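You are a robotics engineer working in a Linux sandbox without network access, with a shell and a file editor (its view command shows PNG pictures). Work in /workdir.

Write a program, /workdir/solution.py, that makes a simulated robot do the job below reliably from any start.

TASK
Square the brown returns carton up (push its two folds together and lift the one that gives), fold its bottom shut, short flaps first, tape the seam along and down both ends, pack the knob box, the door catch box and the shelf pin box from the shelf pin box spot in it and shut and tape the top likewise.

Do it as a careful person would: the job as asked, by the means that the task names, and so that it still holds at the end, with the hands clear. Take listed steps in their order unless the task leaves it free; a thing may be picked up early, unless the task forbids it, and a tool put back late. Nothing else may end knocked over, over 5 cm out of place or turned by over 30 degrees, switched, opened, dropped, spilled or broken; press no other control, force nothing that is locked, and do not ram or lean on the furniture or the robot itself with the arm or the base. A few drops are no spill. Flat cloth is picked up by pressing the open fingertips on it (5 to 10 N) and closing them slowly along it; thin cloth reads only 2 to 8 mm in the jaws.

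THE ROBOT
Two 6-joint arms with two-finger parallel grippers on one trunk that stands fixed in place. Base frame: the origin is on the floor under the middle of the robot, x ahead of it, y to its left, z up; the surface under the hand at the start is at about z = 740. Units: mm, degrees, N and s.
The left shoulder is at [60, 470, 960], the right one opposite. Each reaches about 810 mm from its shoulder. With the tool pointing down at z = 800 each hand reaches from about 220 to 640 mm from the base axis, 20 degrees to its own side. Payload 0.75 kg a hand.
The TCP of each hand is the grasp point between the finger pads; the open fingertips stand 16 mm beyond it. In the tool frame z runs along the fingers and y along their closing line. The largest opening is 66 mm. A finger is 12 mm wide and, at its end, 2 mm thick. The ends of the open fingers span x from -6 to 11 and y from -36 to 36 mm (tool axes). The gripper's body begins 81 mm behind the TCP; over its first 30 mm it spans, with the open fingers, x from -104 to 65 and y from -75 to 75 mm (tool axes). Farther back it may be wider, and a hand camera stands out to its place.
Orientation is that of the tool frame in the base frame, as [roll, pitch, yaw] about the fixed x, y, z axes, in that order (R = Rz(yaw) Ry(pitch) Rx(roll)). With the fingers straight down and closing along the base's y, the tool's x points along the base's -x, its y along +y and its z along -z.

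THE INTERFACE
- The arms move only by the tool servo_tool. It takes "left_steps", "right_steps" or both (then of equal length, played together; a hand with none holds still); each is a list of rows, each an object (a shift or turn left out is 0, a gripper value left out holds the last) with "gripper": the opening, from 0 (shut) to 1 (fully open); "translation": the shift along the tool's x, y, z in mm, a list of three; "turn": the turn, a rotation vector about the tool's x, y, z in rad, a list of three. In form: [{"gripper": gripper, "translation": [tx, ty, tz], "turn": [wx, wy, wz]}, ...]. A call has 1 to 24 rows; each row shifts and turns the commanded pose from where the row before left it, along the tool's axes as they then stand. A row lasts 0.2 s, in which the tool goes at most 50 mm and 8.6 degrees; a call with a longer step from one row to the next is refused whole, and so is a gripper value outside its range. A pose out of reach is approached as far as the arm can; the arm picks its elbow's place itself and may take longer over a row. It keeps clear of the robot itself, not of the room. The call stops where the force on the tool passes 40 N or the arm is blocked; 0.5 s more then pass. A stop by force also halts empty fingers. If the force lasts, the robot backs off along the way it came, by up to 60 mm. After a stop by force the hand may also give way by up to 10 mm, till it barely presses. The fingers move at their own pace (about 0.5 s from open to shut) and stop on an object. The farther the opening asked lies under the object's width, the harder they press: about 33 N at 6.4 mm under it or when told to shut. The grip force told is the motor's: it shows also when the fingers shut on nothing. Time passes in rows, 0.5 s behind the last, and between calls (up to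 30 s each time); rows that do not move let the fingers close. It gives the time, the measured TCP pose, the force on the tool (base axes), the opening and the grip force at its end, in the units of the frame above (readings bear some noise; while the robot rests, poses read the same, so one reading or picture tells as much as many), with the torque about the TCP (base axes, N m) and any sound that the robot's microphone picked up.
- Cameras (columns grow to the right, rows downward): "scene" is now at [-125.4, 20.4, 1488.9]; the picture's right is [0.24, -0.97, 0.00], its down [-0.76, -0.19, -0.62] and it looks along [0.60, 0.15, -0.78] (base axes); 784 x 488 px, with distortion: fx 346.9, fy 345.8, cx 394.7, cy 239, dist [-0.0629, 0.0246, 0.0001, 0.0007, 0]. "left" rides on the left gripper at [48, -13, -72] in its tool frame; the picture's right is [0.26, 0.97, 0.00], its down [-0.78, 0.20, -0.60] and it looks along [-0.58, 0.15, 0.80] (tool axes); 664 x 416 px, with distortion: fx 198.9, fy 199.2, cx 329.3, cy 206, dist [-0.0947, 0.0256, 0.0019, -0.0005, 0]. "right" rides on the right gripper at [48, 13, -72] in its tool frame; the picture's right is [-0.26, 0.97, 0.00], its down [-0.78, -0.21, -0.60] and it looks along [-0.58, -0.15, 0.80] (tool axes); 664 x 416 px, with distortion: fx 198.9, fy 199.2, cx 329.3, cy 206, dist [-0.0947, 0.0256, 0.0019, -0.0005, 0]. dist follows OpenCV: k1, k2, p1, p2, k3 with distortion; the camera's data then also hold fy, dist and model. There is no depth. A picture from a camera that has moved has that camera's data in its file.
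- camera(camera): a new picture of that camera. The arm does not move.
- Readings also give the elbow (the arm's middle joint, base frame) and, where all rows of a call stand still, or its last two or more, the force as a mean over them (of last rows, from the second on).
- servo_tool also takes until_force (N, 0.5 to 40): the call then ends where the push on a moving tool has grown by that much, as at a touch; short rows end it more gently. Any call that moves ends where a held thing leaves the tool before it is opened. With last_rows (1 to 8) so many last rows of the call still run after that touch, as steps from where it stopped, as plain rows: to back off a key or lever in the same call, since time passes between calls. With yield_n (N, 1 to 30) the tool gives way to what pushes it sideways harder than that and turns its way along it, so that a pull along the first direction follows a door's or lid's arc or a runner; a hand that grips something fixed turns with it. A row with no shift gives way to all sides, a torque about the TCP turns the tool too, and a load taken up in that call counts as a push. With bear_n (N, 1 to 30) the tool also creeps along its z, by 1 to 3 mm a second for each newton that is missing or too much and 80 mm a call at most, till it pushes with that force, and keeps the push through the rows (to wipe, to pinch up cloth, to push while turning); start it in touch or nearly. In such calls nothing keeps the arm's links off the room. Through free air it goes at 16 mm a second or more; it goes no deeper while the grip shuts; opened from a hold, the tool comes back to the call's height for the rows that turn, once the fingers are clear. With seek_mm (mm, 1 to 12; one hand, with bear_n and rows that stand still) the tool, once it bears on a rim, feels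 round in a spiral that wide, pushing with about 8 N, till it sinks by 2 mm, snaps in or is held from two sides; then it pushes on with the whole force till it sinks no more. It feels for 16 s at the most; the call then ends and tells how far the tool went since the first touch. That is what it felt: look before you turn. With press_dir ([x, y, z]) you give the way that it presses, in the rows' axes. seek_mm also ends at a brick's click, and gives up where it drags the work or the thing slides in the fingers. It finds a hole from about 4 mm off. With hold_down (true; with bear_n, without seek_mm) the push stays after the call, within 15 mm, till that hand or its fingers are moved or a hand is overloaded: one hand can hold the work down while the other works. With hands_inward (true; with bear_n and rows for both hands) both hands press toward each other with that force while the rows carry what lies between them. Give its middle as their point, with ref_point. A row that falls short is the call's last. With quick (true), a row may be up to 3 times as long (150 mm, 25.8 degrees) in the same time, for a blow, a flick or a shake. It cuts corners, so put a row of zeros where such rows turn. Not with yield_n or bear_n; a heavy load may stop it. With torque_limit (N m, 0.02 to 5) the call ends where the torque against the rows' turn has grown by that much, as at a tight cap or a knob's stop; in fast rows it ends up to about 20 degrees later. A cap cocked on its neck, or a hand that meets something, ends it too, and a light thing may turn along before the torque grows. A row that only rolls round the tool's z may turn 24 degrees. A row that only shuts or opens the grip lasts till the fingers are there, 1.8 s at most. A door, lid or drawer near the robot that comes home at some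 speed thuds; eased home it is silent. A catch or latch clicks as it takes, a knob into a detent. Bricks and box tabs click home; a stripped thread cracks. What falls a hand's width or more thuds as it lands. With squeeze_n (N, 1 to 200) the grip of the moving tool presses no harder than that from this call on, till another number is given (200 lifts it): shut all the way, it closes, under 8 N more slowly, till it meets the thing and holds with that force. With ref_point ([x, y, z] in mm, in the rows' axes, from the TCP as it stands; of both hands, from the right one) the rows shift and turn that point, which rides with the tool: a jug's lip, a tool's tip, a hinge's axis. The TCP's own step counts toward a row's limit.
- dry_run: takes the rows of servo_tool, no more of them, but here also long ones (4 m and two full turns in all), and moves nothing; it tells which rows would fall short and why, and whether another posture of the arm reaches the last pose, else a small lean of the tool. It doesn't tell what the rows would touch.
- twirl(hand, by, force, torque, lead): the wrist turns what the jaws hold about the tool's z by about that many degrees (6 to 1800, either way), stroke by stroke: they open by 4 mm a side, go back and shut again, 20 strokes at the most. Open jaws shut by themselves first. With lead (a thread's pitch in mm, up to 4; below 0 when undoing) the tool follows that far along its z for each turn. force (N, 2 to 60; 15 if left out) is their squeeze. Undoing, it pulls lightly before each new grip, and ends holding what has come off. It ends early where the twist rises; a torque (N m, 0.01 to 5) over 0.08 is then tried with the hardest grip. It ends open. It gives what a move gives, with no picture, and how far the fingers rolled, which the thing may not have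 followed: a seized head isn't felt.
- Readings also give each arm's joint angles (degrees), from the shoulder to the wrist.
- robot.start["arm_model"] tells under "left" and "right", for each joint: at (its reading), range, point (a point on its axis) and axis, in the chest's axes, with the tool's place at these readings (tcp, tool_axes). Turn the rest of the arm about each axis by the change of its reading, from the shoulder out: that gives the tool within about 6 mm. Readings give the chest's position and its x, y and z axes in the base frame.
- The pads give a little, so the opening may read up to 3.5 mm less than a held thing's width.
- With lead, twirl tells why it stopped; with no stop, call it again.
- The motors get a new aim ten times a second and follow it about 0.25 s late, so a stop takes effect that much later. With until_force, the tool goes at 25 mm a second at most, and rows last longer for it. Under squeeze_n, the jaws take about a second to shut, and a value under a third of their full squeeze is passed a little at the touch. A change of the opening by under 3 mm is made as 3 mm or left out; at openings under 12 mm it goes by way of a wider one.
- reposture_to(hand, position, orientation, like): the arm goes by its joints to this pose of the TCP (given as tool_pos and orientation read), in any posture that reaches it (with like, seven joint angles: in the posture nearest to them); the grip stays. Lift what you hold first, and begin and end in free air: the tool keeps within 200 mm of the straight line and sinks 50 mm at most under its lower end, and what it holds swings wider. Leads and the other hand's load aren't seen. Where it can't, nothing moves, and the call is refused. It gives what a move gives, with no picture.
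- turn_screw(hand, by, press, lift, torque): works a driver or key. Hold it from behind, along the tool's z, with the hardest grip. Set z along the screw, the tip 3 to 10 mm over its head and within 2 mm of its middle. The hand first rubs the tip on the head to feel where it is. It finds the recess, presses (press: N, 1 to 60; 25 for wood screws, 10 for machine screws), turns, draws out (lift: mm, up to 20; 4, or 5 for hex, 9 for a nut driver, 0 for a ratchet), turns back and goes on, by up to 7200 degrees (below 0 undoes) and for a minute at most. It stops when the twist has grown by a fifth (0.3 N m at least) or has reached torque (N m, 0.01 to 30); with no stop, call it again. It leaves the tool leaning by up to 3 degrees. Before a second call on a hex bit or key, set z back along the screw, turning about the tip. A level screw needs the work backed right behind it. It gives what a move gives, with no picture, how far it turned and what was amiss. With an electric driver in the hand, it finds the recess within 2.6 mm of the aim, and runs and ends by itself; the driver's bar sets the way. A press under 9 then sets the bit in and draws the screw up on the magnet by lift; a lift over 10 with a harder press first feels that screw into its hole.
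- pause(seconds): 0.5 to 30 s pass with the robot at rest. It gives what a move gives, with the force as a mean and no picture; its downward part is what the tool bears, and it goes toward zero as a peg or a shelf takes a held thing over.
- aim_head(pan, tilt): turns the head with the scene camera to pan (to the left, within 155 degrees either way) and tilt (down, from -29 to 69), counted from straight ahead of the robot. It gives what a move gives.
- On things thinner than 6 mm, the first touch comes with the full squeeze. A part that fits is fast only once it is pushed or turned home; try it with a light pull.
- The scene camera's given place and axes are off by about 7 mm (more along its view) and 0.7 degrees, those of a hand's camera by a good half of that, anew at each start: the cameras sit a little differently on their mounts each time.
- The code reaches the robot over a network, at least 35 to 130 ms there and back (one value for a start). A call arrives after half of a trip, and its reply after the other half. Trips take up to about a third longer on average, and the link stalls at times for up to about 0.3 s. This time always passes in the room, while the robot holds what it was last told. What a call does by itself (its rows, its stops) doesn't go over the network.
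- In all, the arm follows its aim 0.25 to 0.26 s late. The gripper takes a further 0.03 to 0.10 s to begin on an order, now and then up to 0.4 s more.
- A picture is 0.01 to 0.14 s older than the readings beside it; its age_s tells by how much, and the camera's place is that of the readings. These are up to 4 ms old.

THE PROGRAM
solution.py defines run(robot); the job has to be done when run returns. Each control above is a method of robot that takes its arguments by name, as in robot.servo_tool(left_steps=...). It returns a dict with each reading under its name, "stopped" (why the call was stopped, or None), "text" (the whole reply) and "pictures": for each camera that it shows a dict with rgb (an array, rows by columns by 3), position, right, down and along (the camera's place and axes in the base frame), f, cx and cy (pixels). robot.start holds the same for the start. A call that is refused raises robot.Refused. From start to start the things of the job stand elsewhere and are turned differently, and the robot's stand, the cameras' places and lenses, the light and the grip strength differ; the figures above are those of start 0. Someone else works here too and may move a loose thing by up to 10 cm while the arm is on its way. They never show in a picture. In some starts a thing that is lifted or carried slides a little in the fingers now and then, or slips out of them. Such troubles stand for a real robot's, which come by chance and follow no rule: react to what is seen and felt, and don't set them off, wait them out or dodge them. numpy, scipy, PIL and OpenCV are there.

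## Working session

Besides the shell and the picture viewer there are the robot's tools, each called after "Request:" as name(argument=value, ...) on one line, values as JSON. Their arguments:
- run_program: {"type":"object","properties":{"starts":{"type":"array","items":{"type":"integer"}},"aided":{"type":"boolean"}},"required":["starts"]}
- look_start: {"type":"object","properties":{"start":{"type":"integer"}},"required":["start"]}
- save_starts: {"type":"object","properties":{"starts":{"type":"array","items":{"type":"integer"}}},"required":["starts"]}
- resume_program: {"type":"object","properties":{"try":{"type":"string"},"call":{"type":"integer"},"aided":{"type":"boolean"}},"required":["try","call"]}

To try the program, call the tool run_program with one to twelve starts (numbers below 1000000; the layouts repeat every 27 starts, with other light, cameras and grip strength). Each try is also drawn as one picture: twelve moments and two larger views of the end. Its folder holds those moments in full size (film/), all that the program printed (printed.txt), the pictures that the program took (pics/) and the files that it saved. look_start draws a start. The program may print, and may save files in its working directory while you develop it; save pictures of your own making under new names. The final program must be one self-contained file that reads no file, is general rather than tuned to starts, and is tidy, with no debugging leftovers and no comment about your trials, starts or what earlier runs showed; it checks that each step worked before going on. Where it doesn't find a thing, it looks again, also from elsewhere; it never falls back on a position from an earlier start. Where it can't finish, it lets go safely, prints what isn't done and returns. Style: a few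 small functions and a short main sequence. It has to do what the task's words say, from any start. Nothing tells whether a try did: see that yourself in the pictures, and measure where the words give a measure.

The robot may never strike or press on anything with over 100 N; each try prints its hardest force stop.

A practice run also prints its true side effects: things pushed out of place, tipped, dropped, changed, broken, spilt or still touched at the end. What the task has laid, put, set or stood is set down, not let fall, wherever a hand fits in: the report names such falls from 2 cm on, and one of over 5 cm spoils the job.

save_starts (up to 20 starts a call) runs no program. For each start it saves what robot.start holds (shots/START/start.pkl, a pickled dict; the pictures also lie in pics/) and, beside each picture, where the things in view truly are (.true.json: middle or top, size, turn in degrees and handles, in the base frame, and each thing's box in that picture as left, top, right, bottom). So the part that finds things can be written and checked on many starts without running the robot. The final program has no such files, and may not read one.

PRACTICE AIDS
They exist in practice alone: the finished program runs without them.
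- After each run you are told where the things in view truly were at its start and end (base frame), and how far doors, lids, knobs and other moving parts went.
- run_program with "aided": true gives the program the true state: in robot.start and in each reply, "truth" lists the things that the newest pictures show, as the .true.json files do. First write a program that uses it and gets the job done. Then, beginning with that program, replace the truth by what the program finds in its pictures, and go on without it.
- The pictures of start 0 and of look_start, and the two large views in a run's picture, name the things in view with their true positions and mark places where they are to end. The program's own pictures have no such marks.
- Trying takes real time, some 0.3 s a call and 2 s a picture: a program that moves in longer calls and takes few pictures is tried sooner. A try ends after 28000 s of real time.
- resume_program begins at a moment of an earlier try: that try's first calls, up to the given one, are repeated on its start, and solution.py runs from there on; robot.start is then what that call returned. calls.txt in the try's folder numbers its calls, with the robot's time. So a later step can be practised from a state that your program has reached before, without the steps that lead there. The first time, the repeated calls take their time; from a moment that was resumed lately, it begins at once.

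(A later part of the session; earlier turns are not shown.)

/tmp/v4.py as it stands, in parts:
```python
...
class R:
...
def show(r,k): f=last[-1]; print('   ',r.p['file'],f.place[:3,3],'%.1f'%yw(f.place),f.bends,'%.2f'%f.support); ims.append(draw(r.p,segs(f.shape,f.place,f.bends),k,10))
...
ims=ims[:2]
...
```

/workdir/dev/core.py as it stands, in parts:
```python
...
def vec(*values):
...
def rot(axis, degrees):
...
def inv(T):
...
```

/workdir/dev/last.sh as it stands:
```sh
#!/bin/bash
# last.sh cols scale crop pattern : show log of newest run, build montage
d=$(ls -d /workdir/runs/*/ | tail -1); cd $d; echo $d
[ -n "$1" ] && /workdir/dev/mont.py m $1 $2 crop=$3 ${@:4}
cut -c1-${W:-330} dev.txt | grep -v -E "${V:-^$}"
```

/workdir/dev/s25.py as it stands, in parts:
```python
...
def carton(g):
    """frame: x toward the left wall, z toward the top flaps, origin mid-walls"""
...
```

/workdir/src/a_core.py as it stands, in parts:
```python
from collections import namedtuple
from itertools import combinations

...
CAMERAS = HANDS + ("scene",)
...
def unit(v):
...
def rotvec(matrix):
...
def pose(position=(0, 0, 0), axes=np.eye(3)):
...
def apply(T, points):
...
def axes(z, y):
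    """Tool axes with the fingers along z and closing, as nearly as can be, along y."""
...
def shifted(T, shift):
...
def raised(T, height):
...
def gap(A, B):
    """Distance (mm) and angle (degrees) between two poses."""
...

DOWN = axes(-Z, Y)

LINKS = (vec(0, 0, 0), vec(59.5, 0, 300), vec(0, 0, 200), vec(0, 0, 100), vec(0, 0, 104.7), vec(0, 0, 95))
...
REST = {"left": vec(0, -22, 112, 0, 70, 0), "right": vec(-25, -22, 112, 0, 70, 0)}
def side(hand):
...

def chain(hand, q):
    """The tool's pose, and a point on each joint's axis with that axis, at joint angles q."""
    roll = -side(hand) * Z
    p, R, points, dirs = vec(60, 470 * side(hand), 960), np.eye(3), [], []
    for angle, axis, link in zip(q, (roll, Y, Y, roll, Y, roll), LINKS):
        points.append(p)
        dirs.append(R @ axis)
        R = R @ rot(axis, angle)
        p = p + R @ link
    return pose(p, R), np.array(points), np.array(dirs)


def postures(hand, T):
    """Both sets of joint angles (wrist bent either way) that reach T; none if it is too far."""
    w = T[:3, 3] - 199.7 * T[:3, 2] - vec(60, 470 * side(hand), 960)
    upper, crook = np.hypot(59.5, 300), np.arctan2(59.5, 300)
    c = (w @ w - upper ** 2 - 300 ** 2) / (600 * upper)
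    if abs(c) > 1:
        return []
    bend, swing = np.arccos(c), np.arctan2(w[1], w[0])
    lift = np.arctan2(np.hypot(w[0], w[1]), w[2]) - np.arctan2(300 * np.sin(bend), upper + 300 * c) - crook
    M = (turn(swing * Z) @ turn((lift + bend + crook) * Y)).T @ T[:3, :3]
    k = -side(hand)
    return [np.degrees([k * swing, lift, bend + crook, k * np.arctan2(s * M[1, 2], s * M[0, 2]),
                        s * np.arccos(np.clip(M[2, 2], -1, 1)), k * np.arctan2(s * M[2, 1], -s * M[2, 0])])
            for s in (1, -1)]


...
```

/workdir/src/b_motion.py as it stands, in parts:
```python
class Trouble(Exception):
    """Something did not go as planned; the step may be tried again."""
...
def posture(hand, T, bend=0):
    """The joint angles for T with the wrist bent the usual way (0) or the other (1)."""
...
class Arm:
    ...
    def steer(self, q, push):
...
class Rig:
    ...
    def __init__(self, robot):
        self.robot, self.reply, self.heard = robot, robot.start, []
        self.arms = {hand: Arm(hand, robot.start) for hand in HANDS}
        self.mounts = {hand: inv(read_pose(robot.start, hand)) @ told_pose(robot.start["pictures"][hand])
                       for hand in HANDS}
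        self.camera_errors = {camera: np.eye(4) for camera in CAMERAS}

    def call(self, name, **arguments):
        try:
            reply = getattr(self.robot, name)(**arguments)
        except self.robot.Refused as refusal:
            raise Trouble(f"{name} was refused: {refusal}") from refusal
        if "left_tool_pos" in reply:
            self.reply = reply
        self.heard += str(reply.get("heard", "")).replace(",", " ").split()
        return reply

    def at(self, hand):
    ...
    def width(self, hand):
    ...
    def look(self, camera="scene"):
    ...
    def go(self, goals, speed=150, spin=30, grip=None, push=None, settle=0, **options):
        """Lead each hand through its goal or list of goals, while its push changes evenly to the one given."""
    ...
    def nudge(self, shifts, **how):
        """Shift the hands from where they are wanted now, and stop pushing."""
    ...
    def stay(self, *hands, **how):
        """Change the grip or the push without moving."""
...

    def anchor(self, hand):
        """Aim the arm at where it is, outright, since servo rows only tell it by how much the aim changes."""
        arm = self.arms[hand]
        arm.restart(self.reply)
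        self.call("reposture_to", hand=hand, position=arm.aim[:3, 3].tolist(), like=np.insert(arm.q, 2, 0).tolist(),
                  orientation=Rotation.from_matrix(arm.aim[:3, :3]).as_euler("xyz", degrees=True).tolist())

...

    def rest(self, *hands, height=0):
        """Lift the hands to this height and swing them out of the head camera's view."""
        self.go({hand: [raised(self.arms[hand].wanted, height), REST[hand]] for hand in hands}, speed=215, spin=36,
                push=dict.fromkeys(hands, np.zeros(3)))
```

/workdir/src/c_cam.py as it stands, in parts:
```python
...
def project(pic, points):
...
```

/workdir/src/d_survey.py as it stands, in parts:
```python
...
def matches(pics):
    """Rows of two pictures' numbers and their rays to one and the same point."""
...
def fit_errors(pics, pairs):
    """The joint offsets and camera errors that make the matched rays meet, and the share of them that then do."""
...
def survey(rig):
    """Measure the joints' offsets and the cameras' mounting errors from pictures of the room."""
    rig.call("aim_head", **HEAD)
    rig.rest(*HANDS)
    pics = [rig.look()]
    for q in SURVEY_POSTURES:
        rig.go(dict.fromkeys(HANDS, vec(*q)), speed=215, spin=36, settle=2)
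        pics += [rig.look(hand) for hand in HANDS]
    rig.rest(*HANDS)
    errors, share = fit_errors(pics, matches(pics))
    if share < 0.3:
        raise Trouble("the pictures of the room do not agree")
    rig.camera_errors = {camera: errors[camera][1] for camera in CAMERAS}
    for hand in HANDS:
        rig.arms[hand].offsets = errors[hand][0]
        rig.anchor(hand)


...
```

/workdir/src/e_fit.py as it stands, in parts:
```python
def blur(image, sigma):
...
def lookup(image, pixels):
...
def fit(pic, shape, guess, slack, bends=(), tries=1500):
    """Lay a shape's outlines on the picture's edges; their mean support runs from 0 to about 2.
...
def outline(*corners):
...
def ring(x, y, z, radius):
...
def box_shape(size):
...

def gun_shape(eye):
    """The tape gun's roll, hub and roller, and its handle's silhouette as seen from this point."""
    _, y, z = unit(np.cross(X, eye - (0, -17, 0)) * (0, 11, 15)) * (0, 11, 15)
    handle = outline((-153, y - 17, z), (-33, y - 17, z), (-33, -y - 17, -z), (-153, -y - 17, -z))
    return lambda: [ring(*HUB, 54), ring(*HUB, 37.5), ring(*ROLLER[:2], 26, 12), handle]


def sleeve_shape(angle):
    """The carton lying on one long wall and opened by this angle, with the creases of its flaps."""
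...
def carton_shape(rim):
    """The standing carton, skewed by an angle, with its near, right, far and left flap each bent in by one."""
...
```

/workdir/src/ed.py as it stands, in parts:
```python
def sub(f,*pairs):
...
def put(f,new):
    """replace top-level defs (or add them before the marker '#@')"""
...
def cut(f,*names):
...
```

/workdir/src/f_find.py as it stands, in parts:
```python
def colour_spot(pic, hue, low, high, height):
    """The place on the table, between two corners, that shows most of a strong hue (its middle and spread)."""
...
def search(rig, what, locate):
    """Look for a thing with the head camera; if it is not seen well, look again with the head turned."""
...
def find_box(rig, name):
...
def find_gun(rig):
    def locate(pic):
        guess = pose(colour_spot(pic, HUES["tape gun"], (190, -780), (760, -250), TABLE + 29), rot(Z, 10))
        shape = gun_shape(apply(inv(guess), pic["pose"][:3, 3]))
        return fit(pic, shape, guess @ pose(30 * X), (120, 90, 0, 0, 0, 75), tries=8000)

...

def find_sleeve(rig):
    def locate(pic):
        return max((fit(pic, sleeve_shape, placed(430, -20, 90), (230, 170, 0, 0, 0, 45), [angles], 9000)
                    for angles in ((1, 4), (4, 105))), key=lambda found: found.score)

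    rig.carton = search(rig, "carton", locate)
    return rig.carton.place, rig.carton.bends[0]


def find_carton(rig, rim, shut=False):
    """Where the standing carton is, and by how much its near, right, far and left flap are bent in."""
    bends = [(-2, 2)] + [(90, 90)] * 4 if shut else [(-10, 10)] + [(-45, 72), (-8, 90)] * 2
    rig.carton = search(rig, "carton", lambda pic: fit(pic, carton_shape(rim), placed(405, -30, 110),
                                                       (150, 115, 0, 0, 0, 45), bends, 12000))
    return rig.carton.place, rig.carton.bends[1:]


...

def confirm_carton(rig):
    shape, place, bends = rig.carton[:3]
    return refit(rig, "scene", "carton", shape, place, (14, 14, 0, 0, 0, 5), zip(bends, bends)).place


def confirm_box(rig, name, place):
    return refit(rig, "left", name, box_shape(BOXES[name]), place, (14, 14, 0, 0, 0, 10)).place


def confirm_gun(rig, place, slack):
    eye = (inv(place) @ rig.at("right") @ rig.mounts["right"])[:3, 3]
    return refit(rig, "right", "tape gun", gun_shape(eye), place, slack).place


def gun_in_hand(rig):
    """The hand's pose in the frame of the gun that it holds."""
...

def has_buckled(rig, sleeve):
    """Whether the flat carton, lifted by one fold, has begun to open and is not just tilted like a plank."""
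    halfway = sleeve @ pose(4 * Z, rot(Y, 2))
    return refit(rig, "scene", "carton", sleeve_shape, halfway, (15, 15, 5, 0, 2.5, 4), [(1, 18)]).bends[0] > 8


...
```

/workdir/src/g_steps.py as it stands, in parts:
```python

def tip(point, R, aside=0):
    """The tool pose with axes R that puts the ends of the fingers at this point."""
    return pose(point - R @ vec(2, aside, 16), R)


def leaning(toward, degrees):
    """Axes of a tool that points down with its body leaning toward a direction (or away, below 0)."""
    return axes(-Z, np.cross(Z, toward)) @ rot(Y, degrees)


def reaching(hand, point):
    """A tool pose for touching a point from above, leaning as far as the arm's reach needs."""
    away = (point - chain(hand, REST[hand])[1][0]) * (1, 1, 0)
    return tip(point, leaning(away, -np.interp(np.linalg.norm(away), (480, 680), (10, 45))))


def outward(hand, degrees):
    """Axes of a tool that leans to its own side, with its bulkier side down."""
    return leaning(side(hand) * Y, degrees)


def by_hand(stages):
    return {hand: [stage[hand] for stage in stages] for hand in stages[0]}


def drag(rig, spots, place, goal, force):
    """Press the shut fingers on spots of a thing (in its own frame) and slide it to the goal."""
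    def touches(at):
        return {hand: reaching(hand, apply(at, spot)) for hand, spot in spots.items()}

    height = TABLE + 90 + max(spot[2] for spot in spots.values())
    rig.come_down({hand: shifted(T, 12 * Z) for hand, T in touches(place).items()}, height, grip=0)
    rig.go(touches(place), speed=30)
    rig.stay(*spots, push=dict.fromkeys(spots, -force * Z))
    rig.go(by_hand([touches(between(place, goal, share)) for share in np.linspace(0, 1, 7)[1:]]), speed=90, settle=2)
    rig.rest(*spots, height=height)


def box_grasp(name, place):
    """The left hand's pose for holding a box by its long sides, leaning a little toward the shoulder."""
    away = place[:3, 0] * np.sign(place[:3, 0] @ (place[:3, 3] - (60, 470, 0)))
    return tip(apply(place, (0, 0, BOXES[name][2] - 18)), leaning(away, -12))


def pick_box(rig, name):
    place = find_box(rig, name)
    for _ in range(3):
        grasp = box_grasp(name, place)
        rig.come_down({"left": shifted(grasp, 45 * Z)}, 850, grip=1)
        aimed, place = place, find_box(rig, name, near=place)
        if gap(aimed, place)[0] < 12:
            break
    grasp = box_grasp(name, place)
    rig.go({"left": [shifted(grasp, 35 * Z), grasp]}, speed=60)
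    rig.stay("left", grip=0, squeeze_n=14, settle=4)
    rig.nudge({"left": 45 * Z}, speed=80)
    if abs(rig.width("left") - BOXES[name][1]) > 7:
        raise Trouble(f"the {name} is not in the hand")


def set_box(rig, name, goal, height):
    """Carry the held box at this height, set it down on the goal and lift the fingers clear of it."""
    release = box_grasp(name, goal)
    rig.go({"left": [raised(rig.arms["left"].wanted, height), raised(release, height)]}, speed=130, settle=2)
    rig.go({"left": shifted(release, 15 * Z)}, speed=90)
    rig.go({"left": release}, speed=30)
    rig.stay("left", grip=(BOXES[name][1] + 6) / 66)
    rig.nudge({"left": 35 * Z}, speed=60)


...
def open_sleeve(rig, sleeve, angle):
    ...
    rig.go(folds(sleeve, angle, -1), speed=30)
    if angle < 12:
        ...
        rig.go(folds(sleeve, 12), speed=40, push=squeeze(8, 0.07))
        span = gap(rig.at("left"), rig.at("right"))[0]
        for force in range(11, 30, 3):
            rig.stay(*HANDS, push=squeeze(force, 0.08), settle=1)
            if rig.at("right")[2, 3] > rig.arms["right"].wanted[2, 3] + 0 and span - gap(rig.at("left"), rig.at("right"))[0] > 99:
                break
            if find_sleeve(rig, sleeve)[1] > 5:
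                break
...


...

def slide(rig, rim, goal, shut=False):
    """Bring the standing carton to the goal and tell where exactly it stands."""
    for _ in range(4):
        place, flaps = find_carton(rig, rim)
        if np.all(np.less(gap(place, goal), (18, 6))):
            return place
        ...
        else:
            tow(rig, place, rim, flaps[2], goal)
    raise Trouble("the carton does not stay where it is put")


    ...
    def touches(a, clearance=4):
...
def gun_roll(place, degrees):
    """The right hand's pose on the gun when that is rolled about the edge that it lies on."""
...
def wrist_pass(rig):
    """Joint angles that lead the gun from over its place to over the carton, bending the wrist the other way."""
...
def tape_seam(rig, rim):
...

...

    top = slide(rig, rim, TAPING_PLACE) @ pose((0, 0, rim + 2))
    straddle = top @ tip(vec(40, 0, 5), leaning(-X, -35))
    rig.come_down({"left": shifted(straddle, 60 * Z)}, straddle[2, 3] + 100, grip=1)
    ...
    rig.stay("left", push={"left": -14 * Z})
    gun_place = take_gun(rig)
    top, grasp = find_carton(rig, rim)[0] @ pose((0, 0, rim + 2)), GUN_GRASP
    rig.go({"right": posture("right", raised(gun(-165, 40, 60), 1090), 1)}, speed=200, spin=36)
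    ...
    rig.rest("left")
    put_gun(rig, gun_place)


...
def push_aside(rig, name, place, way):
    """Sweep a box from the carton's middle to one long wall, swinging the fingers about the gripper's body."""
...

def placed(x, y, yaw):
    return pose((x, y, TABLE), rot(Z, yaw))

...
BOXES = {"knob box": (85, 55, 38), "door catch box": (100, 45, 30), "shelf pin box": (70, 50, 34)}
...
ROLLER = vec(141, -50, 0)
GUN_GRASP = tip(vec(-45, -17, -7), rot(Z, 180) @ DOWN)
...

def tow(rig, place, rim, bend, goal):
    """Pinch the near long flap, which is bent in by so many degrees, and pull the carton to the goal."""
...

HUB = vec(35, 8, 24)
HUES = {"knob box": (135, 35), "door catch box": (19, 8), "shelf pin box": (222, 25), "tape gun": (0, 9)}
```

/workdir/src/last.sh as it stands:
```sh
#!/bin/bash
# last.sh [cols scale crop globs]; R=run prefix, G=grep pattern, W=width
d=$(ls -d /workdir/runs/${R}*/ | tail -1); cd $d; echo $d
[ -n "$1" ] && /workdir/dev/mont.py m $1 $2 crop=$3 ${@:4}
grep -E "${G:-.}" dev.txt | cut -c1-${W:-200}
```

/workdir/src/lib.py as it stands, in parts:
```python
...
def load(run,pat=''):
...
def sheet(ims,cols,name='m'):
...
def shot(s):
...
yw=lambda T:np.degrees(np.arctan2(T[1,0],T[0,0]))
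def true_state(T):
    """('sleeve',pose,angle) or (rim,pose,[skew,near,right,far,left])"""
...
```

```bash
cd /workdir/src; cat > /tmp/e.py <<'E'
from ed import *
put('e_fit.py','''
def gun_shape(eye):
    """The tape gun's roll, hub and roller, and its handle's silhouette as seen from this point."""
    across = unit(np.cross(X, eye - (0, -17, 0)))
    _, y, z = np.sign(across) * (0, 6.5, 12) + 5 * across
    handle = outline((-158, y - 17, z), (-22, y - 17, z), (-22, -y - 17, -z), (-158, -y - 17, -z))
    return lambda: [ring(*HUB, 54), ring(*HUB, 38), ring(*ROLLER[:2], 26, 12), handle]
''')
sub('g_steps.py','HUB = vec(35, 8, 24)','HUB = vec(36, 11, 24.5)')
E
./py /tmp/e.py; cat > /tmp/g3.py <<'E'
exec(open('/tmp/v4.py').read().split('for run,f in')[0])
import glob
for run in ('045','046','047'):
  for p in load(run,'right'):
    if 'gun_in_hand' not in p['why']: continue
    r=R(run,p['file']); D=gun_in_hand(r)@inv(GUN_GRASP); print(D[:3,3],np.degrees(rotvec(D[:3,:3])),apply(inv(D),ROLLER)-ROLLER); show(r,2)
r=R('047','p248'); find_gun(r); show(r,3); print(r.T['red tape gun'])
sheet(ims[-3:-1],2)
E
./py /tmp/g3.py
```

```text
[ 0.2  2.5 -0.5] [ 0.2 -2.8 -2. ] [ 1.3  2.3 -6.3]
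    p161_tape1_right.png [ 612.3 -271.8 1066.2] 132.3 [] 1.80
[-0.5  3.  -1.1] [ 0.4 -1.  -1.7] [ 2.1  1.2 -1.1]
    p161_tape1_right.png [ 609.7 -270.5 1065. ] 136.9 [] 1.84
    p248_pack_scene.png [ 415.4 -552.2  769. ] 9.4 [] 1.66
{'name': 'red tape gun', 'centre': [419.0, -547.0, 769.0], 'size': [307.0, 125.0, 58.0], 'yaw': 10.0, 'tilt': 0, 'foot_top_z': [740.0, 798.0], 'handles': [[330.0, -580.0, 769.0]]}
```

View /workdir/pics/m.png

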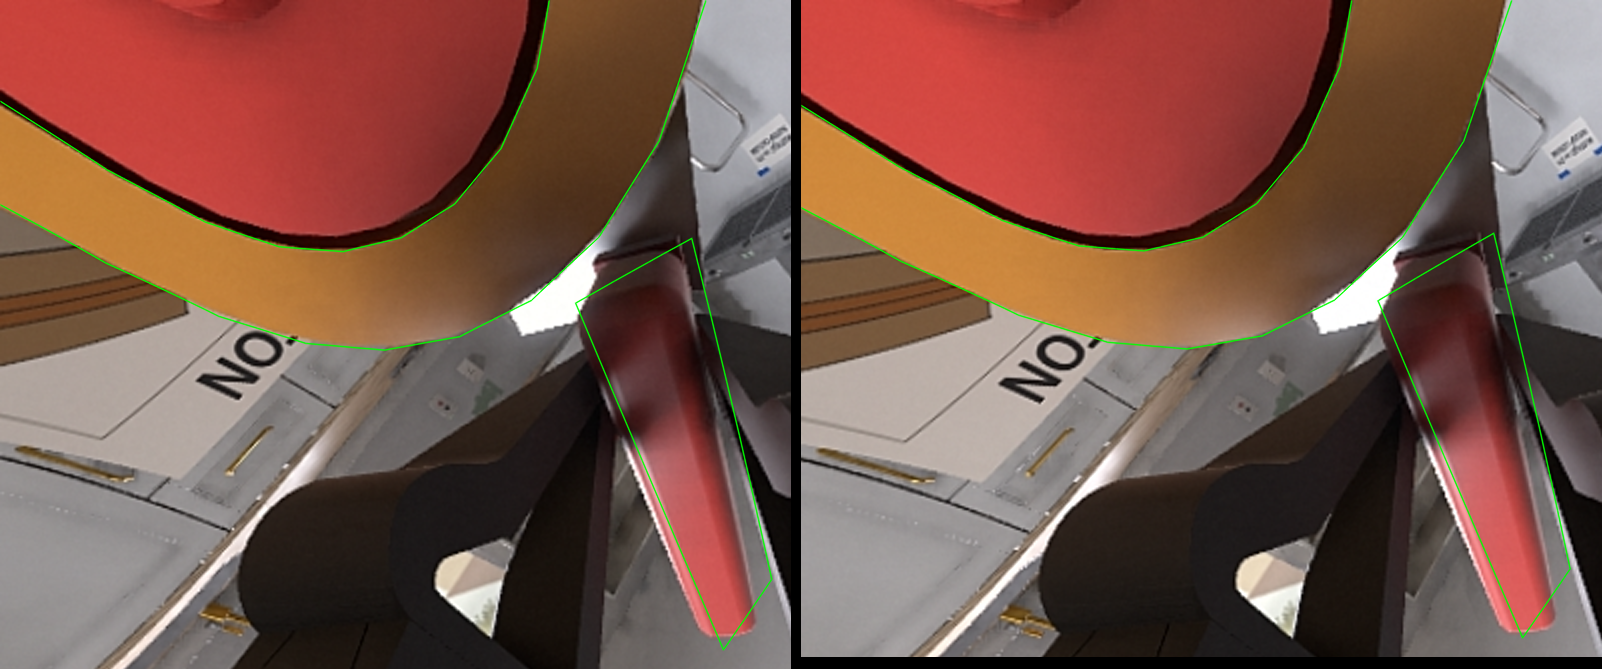

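```bash
cd /workdir/src; sed -i 's/HUB = vec(36, 11, 24.5)/HUB = vec(36, 8, 24.5)/' g_steps.py; sed -i 's/-158/-156/g; s/(0, 6.5, 12) + 5 \* across/(0, 4, 10) + 7 * across/' e_fit.py; ./py /tmp/g3.py; cat /tmp/v1.py | head -40; R=047 G='tape1|roll|!!|==' W=150 ./last.sh | head -80
```

```text
[ 0.4 -0.2 -1.2] [ 1.  -2.9 -1.7] [ 0.9  4.4 -5.3]
    p161_tape1_right.png [ 613.7 -273.9 1065.1] 132.1 [] 1.58
[ 0.8 -0.2 -1.1] [ 0.7 -3.9 -1.2] [-0.   3.2 -7.9]
    p161_tape1_right.png [ 612.2 -272.9 1064.6] 130.8 [] 1.58
    p248_pack_scene.png [ 414.3 -550.2  769. ] 9.6 [] 1.92
{'name': 'red tape gun', 'centre': [419.0, -547.0, 769.0], 'size': [307.0, 125.0, 58.0], 'yaw': 10.0, 'tilt': 0, 'foot_top_z': [740.0, 798.0], 'handles': [[330.0, -580.0, 769.0]]}
from lib import *
yw=lambda T:np.degrees(np.arctan2(T[1,0],T[0,0]))
for s in range(int(sys.argv[1]),27,2):
    p=shot(s); o=f'{s}: '; T=p['truth']; t0=time.process_time()
    for n in BOXES:
        if n not in T: continue
        sp=colour_spots(p,HUES[n],(200,-100),(740,440),765); P,_,q=fit(p,box_shape(BOXES[n]),placed(*sp[0][:2],0),(50,50,0,0,0,200),tries=2500)
        o+=f"{n[0]} s{np.linalg.norm((sp[0]-T[n]['centre'])[:2]):.0f} e{np.linalg.norm((P[:3,3]-T[n]['centre'])[:2]):.0f} a{(yw(P)-T[n]['yaw']+180)%360-180:.0f} q{q:.2f} | "
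    if 'red tape gun' in T:
        t=T['red tape gun']; sp=colour_spots(p,HUES['tape gun'],(200,-750),(750,-300),790); G=pose((*sp[0][:2],769),rot(Z,10))
        P,_,q=fit(p,gun_shape(apply(inv(G),p['pose'][:3,3])),G@pose((45,0,0)),(100,60,0,0,0,60),tries=4000)
        o+=f"gun s{np.linalg.norm((sp[0]-t['centre'])[:2]):.0f} e{np.linalg.norm((P[:3,3]-t['centre'])[:2]):.0f} a{yw(P)-t['yaw']:.0f} q{q:.2f} | "
    l=T['left wall']; ax=np.array(l['axis']); S=placed(*(2*np.array(l['centre'])-l['pivot'])[:2],np.degrees(np.arctan2(ax[1],ax[0]))-90)@pose((-120,0,0))
    P,b,q=fit(p,sleeve_shape,placed(430,-50,90),(200,150,0,0,0,45),[(0,5)],tries=12000)
    print(o+f"sl e{gap(P,S)[0]:.0f} a{yw(P)-yw(S):.0f} b{b[0]:.0f} q{q:.2f} t{time.process_time()-t0:.0f}",flush=True)
/workdir/runs/047_start25/
== tape1 at call 143 cpu 0
#163 t302 tape_seam.roll r p[628 -292 1078] e[0 1 2] a1 F[0 0 -1] g21.8 q[5 22 96 -67 -52 93] L8.3
      roller [-161.1    1.9   22.7] 51
#165 t305 tape_seam.roll r p[638 -303 969] e[0 0 2] a1 F[-9 -1 -1] g21.8 q[3 35 97 -59 -60 90] L8.9
      roller [-155.3    1.   -54.2] 39
#167 t306 tape_seam.roll r p[623 -282 963] e[-4 10 -4] a3 F[16 -4 -9] g22.6 q[6 34 100 -57 -60 86] L8.7
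      roller [-137.7    0.4  -76.6] 45
#169 t309 tape_seam.roll r p[621 -276 1028] e[-6 16 0] a4 F[4 -3 -12] g22.9 q[6 27 98 -62 -56 95] L8.4
    !! 169  {'heard': 'rip'}
      roller [-137.6   -3.   -20.1] 47
#171 t312 tape_seam.roll r p[610 -276 1078] e[0 1 -7] a1 F[13 1 -7] g22.9 q[7 19 100 -65 -50 92] L8.0
      roller [-149.3    1.8    7.7] 56
#173 t317 tape_seam.roll r p[479 -158 1148] e[1 0 -3] a1 F[10 5 -4] g21.8 q[30 -2 114 -44 -29 30] L6.1
      roller [-109.2   -0.    23.4] 100
#175 t318 tape_seam.roll r p[478 -158 1137] e[-1 1 2] a0 F[0 -1 13] g21.8 q[31 -1 116 -39 -32 24] L6.1
    !! 175  {'heard': 'rip'}
      roller [-107.4    3.1   11.3] 100
#177 t320 tape_seam.roll r p[448 -132 1136] e[-2 1 2] a1 F[7 4 4] g21.8 q[37 -3 118 -28 -28 14] L5.9
    !! 177  {'heard': 'rip'}
      roller [-69.3   2.8  12. ] 101
#183 t331 tape_seam.roll r p[368 -58 1136] e[-1 1 1] a0 F[-2 -6 8] g21.8 q[57 -3 118 18 -28 -28] L5.9
    !! 183  {'heard': 'rip, rip'}
      roller [34.8  1.7 12.1] 101
#185 t334 tape_seam.roll r p[301 3 1134] e[-2 3 0] a2 F[1 -4 8] g21.8 q[72 2 113 44 -35 -57] L6.4
    !! 185  {'heard': 'rip, rip'}
      roller [104.8   1.7  11.5] 107
#188 t337 tape_seam.roll r p[274 26 1122] e[-4 4 -9] a2 F[-1 -9 -3] g21.8 q[78 4 111 52 -37 -66] L6.7
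      roller [132.8   7.    2.4] 109
#190 t341 tape_seam.roll r p[182 109 1061] e[0 0 1] a2 F[1 -10 -3] g21.8 q[92 23 98 61 -53 -108] L8.3
      roller [143.1   5.2   4.1] 148
#192 t343 tape_seam.roll r p[178 112 1044] e[-1 1 3] a2 F[1 2 -1] g21.8 q[93 25 98 59 -54 -107] L8.4
      roller [145.    4.   -7.9] 150
#194 t344 tape_seam.roll r p[198 102 1036] e[13 -4 -5] a3 F[-3 13 -8] g22.9 q[91 25 100 59 -54 -105] L8.3
    !! 194  {'heard': 'rip'}
      roller [134.    5.3 -30.9] 144
#196 t346 tape_seam.roll r p[200 98 980] e[15 -7 -6] a4 F[-3 4 1] g22.9 q[91 30 102 54 -58 -96] L8.5
      roller [134.3   6.8 -90. ] 143
#198 t349 tape_seam.roll r p[214 78 1029] e[-2 0 -7] a1 F[-1 11 -8] g22.9 q[88 21 107 52 -53 -78] L7.9
      roller [165.4   7.7 -77.5] 123
#200 t351 tape_seam.roll r p[175 113 1063] e[-3 1 0] a1 F[0 -10 -3] g22.9 q[93 23 97 62 -52 -80] L8.3
    !! 200  {'heard': 'snap'}
      roller [249.5   7.8 -54.3] 113
#202 t353 tape_seam.roll r p[189 104 1171] e[0 2 -4] a1 F[-1 2 -9] g22.9 q[91 14 88 76 -45 -107] L7.9
      roller [217.7   6.4  57.9] 118
== flip at call 213 cpu 2
== splay at call 238 cpu 2
== pack at call 246 cpu 2
```

```bash
cd /workdir/src; cat > /tmp/l1.py <<'E'
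from lib import *
print(list(shot(0)['truth']))
for s in range(27):
    T=shot(s)['truth']; o=f'{s}: '
    if 'red tape gun' in T:
        t=T['red tape gun']; G=pose(t['centre'],rot(Z,t['yaw']))@GUN_GRASP; d=G[:3,3]-(60,-470,0); o+=f"gun {t['centre'][0]:.0f},{t['centre'][1]:.0f} rel{t['yaw']-np.degrees(np.arctan2(d[1],d[0])):.0f} "
    S=true_state(T)[1]; o+=f'| sl {S[0,3]:.0f},{S[1,3]:.0f},{yw(S):.0f} |'
    for n in BOXES:
        if n in T: t=T[n]; o+=f" {n[0]} {t['centre'][0]:.0f},{t['centre'][1]:.0f},{t['yaw']:.0f}"
    print(o)
E
./py /tmp/l1.py
```

```text
['knob box', 'inside', 'door catch box', 'shelf pin box', 'back bottom flap', 'front bottom flap', 'left bottom flap', 'back wall', 'left wall', 'back top flap', 'front top flap', 'left top flap', 'red tape gun', 'leaflet']
0: gun 428,-511 rel-6 | sl 471,-144,73 | k 285,78,-85 d 401,92,-66 s 527,109,-57
1: gun 420,-550 rel28 | sl 476,-141,70 | k 323,171,-83 d 410,150,-95 s 520,120,-81
2: | sl 486,-183,63 | k 330,104,-105 d 437,172,-91 s 538,114,-101
3: gun 455,-532 rel5 | sl 414,-125,71 | k 317,114,155 d 428,171,90 s 537,96,-47
4: | sl 460,-55,90 | k 319,132,3 d 468,162,-86 s 570,170,-81
5: | sl 428,-17,95 | k 348,202,-41 d 475,240,-115 s 593,139,-72
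6: gun 437,-449 rel23 | sl 463,-76,89 | k 309,188,-96 d 426,208,109 s 527,229,-102
7: | sl 460,-55,90 | k 343,205,-12 d 470,241,53 s 570,170,-81
8: | sl 408,-122,108 | k 339,85,-170 d 431,99,89 s 534,163,-83
9: | sl 460,-105,90 | k 350,120,-84 d 450,185,-39 s 570,120,-81
10: | sl 414,-114,91 | k 312,173,-85 d 429,119,-105 s 548,80,-56
11: gun 490,-526 rel37 | sl 441,-143,85 | k 344,145,-151 d 466,154,107 s 571,124,-115
12: gun 512,-497 rel38 | sl 509,-127,89 | k 369,119,-108 d 542,178,82 s 648,104,-84
13: | sl 457,-67,101 | k 349,160,163 d 478,165,88 s 585,170,-103
14: | sl 410,-105,90 | k 293,165,-70 d 382,142,76 s 520,120,-81
15: | sl 463,-70,99 | k 396,165,-78 d 519,165,-113 s 617,92,-57
16: | sl 460,-55,90 | k 342,197,122 d 446,149,-100 s 570,170,-81
17: gun 457,-574 rel5 | sl 449,-88,88 | k 289,156,-92 d 440,129,-86 s 557,81,-98
18: | sl 463,-126,70 | k 335,79,143 d 495,199,59 s 598,79,-80
19: gun 432,-512 rel50 | sl 376,-107,106 | k 304,119,-134 d 398,150,-94 s 523,101,-97
20: | sl 488,-57,106 | k 360,167,8 d 468,165,58 s 585,160,-92
21: | sl 451,-59,74 | k 346,160,-49 d 463,226,-101 s 575,129,-114
22: | sl 408,-61,98 | k 342,185,163 d 494,222,-90 s 575,188,-92
23: | sl 454,-60,86 | k 311,202,131 d 414,234,-72 s 537,138,-96
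24: | sl 410,-105,90 | k 299,161,-102 d 424,167,71 s 520,120,-81
25: gun 420,-550 rel28 | sl 410,-105,90 | k 308,162,34 d 406,102,98 s 520,120,-81
26: | sl 424,-39,107 | k 329,249,-53 d 449,306,161 s 605,187,-76
```

```bash
cd /workdir/src; cp -r /workdir/src /workdir/dev/src_bak1; cat > /tmp/e.py <<'E'
from ed import *
import re
s=open('g_steps.py').read()
a=s.index('def placed('); tail=s[a:]; s=s[:a].rstrip('\n')+'\n'
tow=tail[tail.index('def tow('):tail.index('\n\n\nHUB')]
s=s.replace('def slide(',tow+'\n\n\ndef slide(')
open('g_steps.py','w').write(s)
sub('g_steps.py','''

def tip(point, R, aside=0):
    """The tool pose with axes R that puts the ends of the fingers at this point."""
    return pose(point - R @ vec(2, aside, 16), R)
''','')
sub('a_core.py','''DOWN = axes(-Z, Y)
''','''def tip(point, R, aside=0):
    """The tool pose with axes R that puts the ends of the fingers at this point."""
    return pose(point - R @ vec(2, aside, 16), R)


def placed(x, y, yaw):
    return pose((x, y, TABLE), rot(Z, yaw))


DOWN = axes(-Z, Y)
TABLE = 740
BOXES = {"knob box": (85, 55, 38), "door catch box": (100, 45, 30), "shelf pin box": (70, 50, 34)}
HUES = {"knob box": (135, 35), "door catch box": (19, 8), "shelf pin box": (222, 25), "tape gun": (0, 9)}
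BOTTOM_UP, TOP_UP = 187, 104  # the height of the carton's upper rim over the table
HUB, ROLLER = vec(36, 8, 24.5), vec(141, -50, 0)
GUN_GRASP = tip(vec(-45, -17, -7), rot(Z, 180) @ DOWN)

# Where things are brought to be worked on, chosen by the arms' reach.
SLOTS = [placed(x, 355, 90) for x in (375, 460, 545)]
SQUARING_PLACE, TURNING_PLACE, TAPING_PLACE = placed(395, 100, 90), placed(400, 10, 90), placed(405, -78, 131)
''','from itertools','from contextlib import suppress\nfrom itertools',
'''def chain(hand, q):''','''def shoulder(hand):
    return vec(60, 470 * side(hand), 960)


def chain(hand, q):''','p, R, points, dirs = vec(60, 470 * side(hand), 960),','p, R, points, dirs = shoulder(hand),',' - vec(60, 470 * side(hand), 960)\n',' - shoulder(hand)\n')
s=open('b_motion.py').read()
a=s.index('    def anchor('); b=s.index('    def rest(')
s=s[:a]+'''    def anchor(self, hand, q):
        """Send the arm to these joint angles outright, since servo rows only tell it by how much its aim changes."""
        aim = self.arms[hand].steer(q, np.zeros(3))
        self.call("reposture_to", hand=hand, position=aim[:3, 3].tolist(), like=np.insert(q, 2, 0).tolist(),
                  orientation=Rotation.from_matrix(aim[:3, :3]).as_euler("xyz", degrees=True).tolist())

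    def hover(self, goals, height, grip=None):
        """Swing the hands to this height over their goals."""
        self.go({hand: posture(hand, raised(T, height)) for hand, T in goals.items()}, speed=215, spin=36, grip=grip,
                settle=1)

'''+s[b:]
open('b_motion.py','w').write(s)
sub('b_motion.py','self.robot, self.reply, self.heard = robot, robot.start, []','self.robot, self.reply = robot, robot.start',
'''        self.heard += str(reply.get("heard", "")).replace(",", " ").split()
''','','''for camera in CAMERAS}
''','''for camera in CAMERAS}
        self.agreement = 0  # the share of the survey's rays that meet
        self.carton = None  # its latest sighting
        self.put_down = {}  # for each hand that carries something, how to be rid of it
''')
sub('d_survey.py','''    errors, share = fit_errors(pics, matches(pics))
    if share < 0.3:
        raise Trouble("the pictures of the room do not agree")
''','''    errors, rig.agreement = fit_errors(pics, matches(pics))
''','rig.anchor(hand)','rig.anchor(hand, REST[hand])')

cut('f_find.py','refit','confirm_carton','confirm_box','confirm_gun','gun_in_hand','has_buckled','taped','find_sleeve','find_carton')
put('f_find.py','''
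def fit_sleeve(pic):
    return max((fit(pic, sleeve_shape, placed(430, -20, 90), (230, 170, 0, 0, 0, 45), [angles], 9000)
                for angles in ((1, 4), (4, 105))), key=lambda found: found.score)


def fit_carton(pic, rim, shut=False):
    bends = [(-2, 2)] + [(90, 90)] * 4 if shut else [(-10, 10)] + [(-45, 72), (-8, 90)] * 2
    return fit(pic, carton_shape(rim), placed(405, -30, 110), (150, 115, 0, 0, 0, 45), bends, 12000)


def find_sleeve(rig):
    """Where the lying carton is, and by how much it is opened."""
    rig.carton = search(rig, "carton", fit_sleeve)
    return rig.carton.place, rig.carton.bends[0]


def find_carton(rig, rim, shut=False):
    """Where the standing carton is, and by how much its near, right, far and left flap are bent in."""
    rig.carton = search(rig, "carton", lambda pic: fit_carton(pic, rim, shut))
    return rig.carton.place, rig.carton.bends[1:]


def confirm(pic, what, shape, place, bends=()):
    """Tell where exactly a thing is, just before it is touched, unless someone has moved it."""
    near, far = (fit(pic, shape, place, (reach, reach, 0, 0, 0, 5 + reach / 4), bends, tries)
                 for reach, tries in ((12, 1500), (105, 5000)))
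    if near.support < 0.4 or far.score > 1.3 * near.score and np.any(np.greater(gap(far.place, place), (12, 8))):
        raise Trouble(f"the {what} has been moved")
    return near.place


def confirm_carton(rig):
    shape, place, bends = rig.carton[:3]
    return confirm(rig.look(), "carton", shape, place, list(zip(bends, bends)))


def confirm_box(rig, name, place):
    return confirm(rig.look("left"), name, box_shape(BOXES[name]), place)


def confirm_gun(rig, place):
    pic = rig.look("right")
    return confirm(pic, "tape gun", gun_shape(pic, place), place)


def gun_in_hand(rig):
    """The hand's pose in the frame of the gun that it holds, allowing for a slide in the fingers."""
    pic, place = rig.look("right"), rig.at("right") @ inv(GUN_GRASP)
    found = fit(pic, gun_shape(pic, place), place, (25, 3, 15, 3, 15, 2))
    if found.support < 0.5:
        raise Trouble("the tape gun is not in the hand")
    slid = np.linalg.norm(apply(found.place, ROLLER) - apply(place, ROLLER)) > 12
    return inv(found.place if slid else pose(found.place[:3, 3], place[:3, :3])) @ rig.at("right")


def has_buckled(rig, sleeve):
    """Whether the flat carton, lifted by one fold, has begun to open and is not just tilted like a plank."""
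    halfway = sleeve @ pose(4 * Z, rot(Y, 2))
    return fit(rig.look(), sleeve_shape, halfway, (15, 15, 5, 0, 2.5, 4), [(1, 18)]).bends[0] > 8


def tape_tint(pic, place, spots):
    """How much more amber than the card beside it each spot (along, height) on the carton's middle line looks."""
    points = [[(along, across, height) for across in (-7, 7, -62, 62)] for along, height in spots]
    colours = lookup(blur(pic["rgb"] + np.float32(4), 1), project(pic, apply(place, points)))
    warmth = np.log((colours[..., 0] + 1) / (colours[..., 2] + 1))
    return warmth[:, :2].min(1) - np.median(warmth[:, 2:])


def tape_gaps(rig, rim):
    """How many finger's breadths of the seam and of the ends below it are bare."""
    place = find_carton(rig, rim, shut=True)[0]
    seam, end = [(along, rim + 2) for along in range(-110, 111, 20)], vec((124, rim - 10), (124, rim - 27), (124, rim - 44))
    tints = list(tape_tint(rig.look(), place, [*seam, *end]))
    rig.go({"right": vec(9, 39, 71, 60, 74, 124)}, speed=215, spin=36, settle=1)
    tints += list(tape_tint(rig.look("right"), place, end * (-1, 1)))
    rig.rest("right")
    return sum(tint < 0.18 for tint in tints)


def boxes_inside(rig, place):
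    """The names of the boxes that the left hand's camera sees in the carton."""
    def inside(name):
        spot = colour_spot(pic, HUES[name], place[:2, 3] - (80, 100), place[:2, 3] + (80, 100), TABLE + 40)
        return fit(pic, box_shape(BOXES[name]), pose(spot - 30 * Z), (55, 55, 4, 0, 0, 200), tries=5000).support > 0.7

    rig.hover({"left": place @ tip(vec(30, 0, 0), leaning(-X, -35))}, 985, grip=1)
    pic = rig.look("left")
    rig.rest("left")
    return [name for name in BOXES if inside(name)]
''')
sub('f_find.py','''        shape = gun_shape(apply(inv(guess), pic["pose"][:3, 3]))
        return fit(pic, shape, guess''','''        return fit(pic, gun_shape(pic, guess), guess''')
sub('e_fit.py','def gun_shape(eye):','def gun_shape(pic, place):',"as seen from this point.","as this picture would show it at that place.",'np.cross(X, eye - (0, -17, 0))','np.cross(X, apply(inv(place), pic["pose"][:3, 3]) - (0, -17, 0))')

put('g_steps.py','''
def by_hand(stages):
    return {hand: [stage[hand] for stage in stages] for hand in stages[0]}


def come_down(rig, goals, height, grip, check=confirm_carton):
    """Swing the hands over their goals, see that the thing is still there, and lower them."""
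    rig.hover(goals, height, grip)
    check(rig)
    rig.go(goals, speed=110)


def pick_box(rig, name, place):
    rig.hover({"left": box_grasp(name, place)}, 850, grip=1)
    rig.go({"left": shifted(box_grasp(name, place), 50 * Z)}, speed=110, settle=1)
    place = confirm_box(rig, name, place)
    grasp = box_grasp(name, place)
    rig.go({"left": [shifted(grasp, 35 * Z), grasp]}, speed=60)
    rig.stay("left", grip=0, squeeze_n=14, settle=4)
    if abs(rig.width("left") - BOXES[name][1]) > 7:
        rig.stay("left", grip=1)
        raise Trouble(f"the {name} is not in the hand")
    rig.put_down["left"] = lambda: set_box(rig, name, place, 0)
    rig.nudge({"left": 45 * Z}, speed=80)


def clear_table(rig):
    """Line the boxes up at the table's left end, to make room for the carton."""
    for _ in range(7):
        places = {name: find_box(rig, name) for name in BOXES}
        astray = [name for name in BOXES if min(gap(places[name], slot)[0] for slot in SLOTS) > 20]
        if not astray:
            return
        name = min(astray, key=lambda name: np.linalg.norm(places[name][:3, 3] - shoulder("left")))
        place = places.pop(name)
        far = (place[:3, 3] - shoulder("left")) * (1, 1, 0)
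        if np.linalg.norm(far) > 550:
            drag(rig, {"left": (0, 0, BOXES[name][2])}, place, shifted(place, 500 * unit(far) - far), 4,
                 lambda rig: confirm_box(rig, name, place))
        else:
            pick_box(rig, name, place)
            set_box(rig, name, max(SLOTS, key=lambda slot: min(gap(slot, other)[0] for other in places.values())), 0)
            rig.rest("left", height=850)
    raise Trouble("a box is still in the way")


def take_gun(rig, place):
    """Pick the gun up; where the wrist cannot roll far enough, the closing jaws turn it a little."""
    def reachable(at):
        x, y, _ = (apply(at, GUN_GRASP[:3, 3]) - shoulder("right")) @ at[:3, :3]
        return at @ GUN_GRASP @ pose(axes=rot(Z, min(0, -np.degrees(np.arctan2(y, x)) - 10))) @ inv(GUN_GRASP)

    rig.hover({"right": reachable(place) @ GUN_GRASP}, 870, grip=1)
    place = reachable(confirm_gun(rig, place))
    rig.go({"right": [shifted(gun_roll(place, 0), 60 * Z), gun_roll(place, 0)]}, speed=80)
    rig.stay("right", grip=0, squeeze_n=200, settle=4)
    if abs(rig.width("right") - 22) > 5:
        rig.stay("right", grip=1)
        raise Trouble("the tape gun is not in the hand")
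    rig.put_down["right"] = lambda: put_gun(rig, place)
    rig.go({"right": [gun_roll(place, a) for a in range(5, 56, 10)]}, spin=20, push={"right": 2.5 * Z})
    rig.go({"right": shifted(gun_roll(place, 55), 200 * Z)}, speed=100)
    rig.go({"right": wrist_pass(rig)}, speed=200, spin=36)


def put_gun(rig, place):
    way = [vec(50, -10, 100, 0, -20, -10)] + wrist_pass(rig)[::-1] if rig.arms["right"].q[4] < 0 else []
    rig.go({"right": way + [posture("right", shifted(gun_roll(place, 55), 200 * Z))]}, speed=200, spin=36,
           push={"right": 2.5 * Z})
    rig.go({"right": shifted(gun_roll(place, 55), 5 * Z)}, speed=100)
    rig.go({"right": [gun_roll(place, a) for a in range(50, -1, -10)]}, spin=20, push={"right": np.zeros(3)})
    rig.stay("right", grip=1)
    del rig.put_down["right"]
    rig.rest("right", height=900)


def pack(rig):
    packed = boxes_inside(rig, slide(rig, TOP_UP, TURNING_PLACE))
    for name, way in zip(BOXES, (-1, 1, 0)):
        if name not in packed:
            place = slide(rig, TOP_UP, TURNING_PLACE)
            pick_box(rig, name, find_box(rig, name))
            confirm_carton(rig)
            set_box(rig, name, place @ pose((0, 6 * way or 5, 10)), 970)
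            if way:
                push_aside(rig, name, place, way)
            rig.go({"left": raised(rig.arms["left"].wanted, 970)})
            if name not in boxes_inside(rig, place):
                raise Trouble(f"the {name} is not in the carton")
''')
sub('g_steps.py','point - chain(hand, REST[hand])[1][0]','point - shoulder(hand)','(place[:3, 3] - (60, 470, 0))','(place[:3, 3] - shoulder("left"))',
'def drag(rig, spots, place, goal, force):','def drag(rig, spots, place, goal, force, check=confirm_carton):','touches(place).items()}, height, grip=0)','touches(place).items()}, height, 0, check)',
'''+ 6) / 66)
''','''+ 6) / 66)
    del rig.put_down["left"]
''','''        span = gap(rig.at("left"), rig.at("right"))[0]
''','','''            if rig.at("right")[2, 3] > rig.arms["right"].wanted[2, 3] + 0 and span - gap(rig.at("left"), rig.at("right"))[0] > 99:
                break
            if find_sleeve(rig, sleeve)[1] > 5:''','''            if has_buckled(rig, sleeve):''',
'find_carton(rig, rim)\n        if','find_carton(rig, rim, shut)\n        if','flaps[2], goal','flaps[0], goal',
'''    straddle = top''','''    gun_place = find_gun(rig)
    straddle = top''','''    gun_place = take_gun(rig)
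    top, grasp = find_carton(rig, rim)[0] @ pose((0, 0, rim + 2)), GUN_GRASP''','''    take_gun(rig, gun_place)
    rig.carton = rig.carton._replace(bends=(0, 90, 90, 90, 90))
    top, grasp = confirm_carton(rig) @ pose((0, 0, rim + 2)), GUN_GRASP''','    put_gun(rig, gun_place)','    rig.put_down["right"]()')
s=open('g_steps.py').read().replace('rig.come_down(','come_down(rig, '); open('g_steps.py','w').write(s)
E
./py /tmp/e.py && grep -n "^def \|^[A-Z_]* =" g_steps.py f_find.py
```

```text
g_steps.py:3:def leaning(toward, degrees):
g_steps.py:8:def reaching(hand, point):
g_steps.py:14:def outward(hand, degrees):
g_steps.py:19:def by_hand(stages):
g_steps.py:23:def come_down(rig, goals, height, grip, check=confirm_carton):
g_steps.py:30:def drag(rig, spots, place, goal, force, check=confirm_carton):
g_steps.py:43:def box_grasp(name, place):
g_steps.py:49:def pick_box(rig, name, place):
g_steps.py:63:def set_box(rig, name, goal, height):
g_steps.py:74:def clear_table(rig):
g_steps.py:94:def folds(sleeve, angle, spread=0):
g_steps.py:103:def squeeze(force, slope=0):
g_steps.py:107:def open_sleeve(rig, sleeve, angle):
g_steps.py:126:def break_in_folds(rig, sleeve):
g_steps.py:145:def square_up(rig):
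g_steps.py:157:def turn_over(rig, middle, goal, rolls):
g_steps.py:176:def stand_up(rig):
g_steps.py:181:def tow(rig, place, rim, bend, goal):
g_steps.py:194:def slide(rig, rim, goal, shut=False):
g_steps.py:207:def bend_flaps(rig, place, rim, ways_out, tools, angle, radius, press):
g_steps.py:224:def splay_flaps(rig):
g_steps.py:230:def fold_short_flaps(rig, rim):
g_steps.py:235:def fold_long_flaps(rig, rim):
g_steps.py:241:def gun_roll(place, degrees):
g_steps.py:247:def wrist_pass(rig):
g_steps.py:254:def take_gun(rig, place):
g_steps.py:273:def put_gun(rig, place):
g_steps.py:284:def tape_seam(rig, rim):
g_steps.py:339:def turn_top_up(rig):
g_steps.py:344:def push_aside(rig, name, place, way):
g_steps.py:355:def pack(rig):
f_find.py:3:def colour_spot(pic, hue, low, high, height):
f_find.py:11:def search(rig, what, locate):
f_find.py:24:def find_box(rig, name):
f_find.py:32:def find_gun(rig):
f_find.py:40:def fit_sleeve(pic):
f_find.py:45:def fit_carton(pic, rim, shut=False):
f_find.py:50:def find_sleeve(rig):
f_find.py:56:def find_carton(rig, rim, shut=False):
f_find.py:62:def confirm(pic, what, shape, place, bends=()):
f_find.py:71:def confirm_carton(rig):
f_find.py:76:def confirm_box(rig, name, place):
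f_find.py:80:def confirm_gun(rig, place):
f_find.py:85:def gun_in_hand(rig):
f_find.py:95:def has_buckled(rig, sleeve):
f_find.py:101:def tape_tint(pic, place, spots):
f_find.py:109:def tape_gaps(rig, rim):
f_find.py:120:def boxes_inside(rig, place):
```

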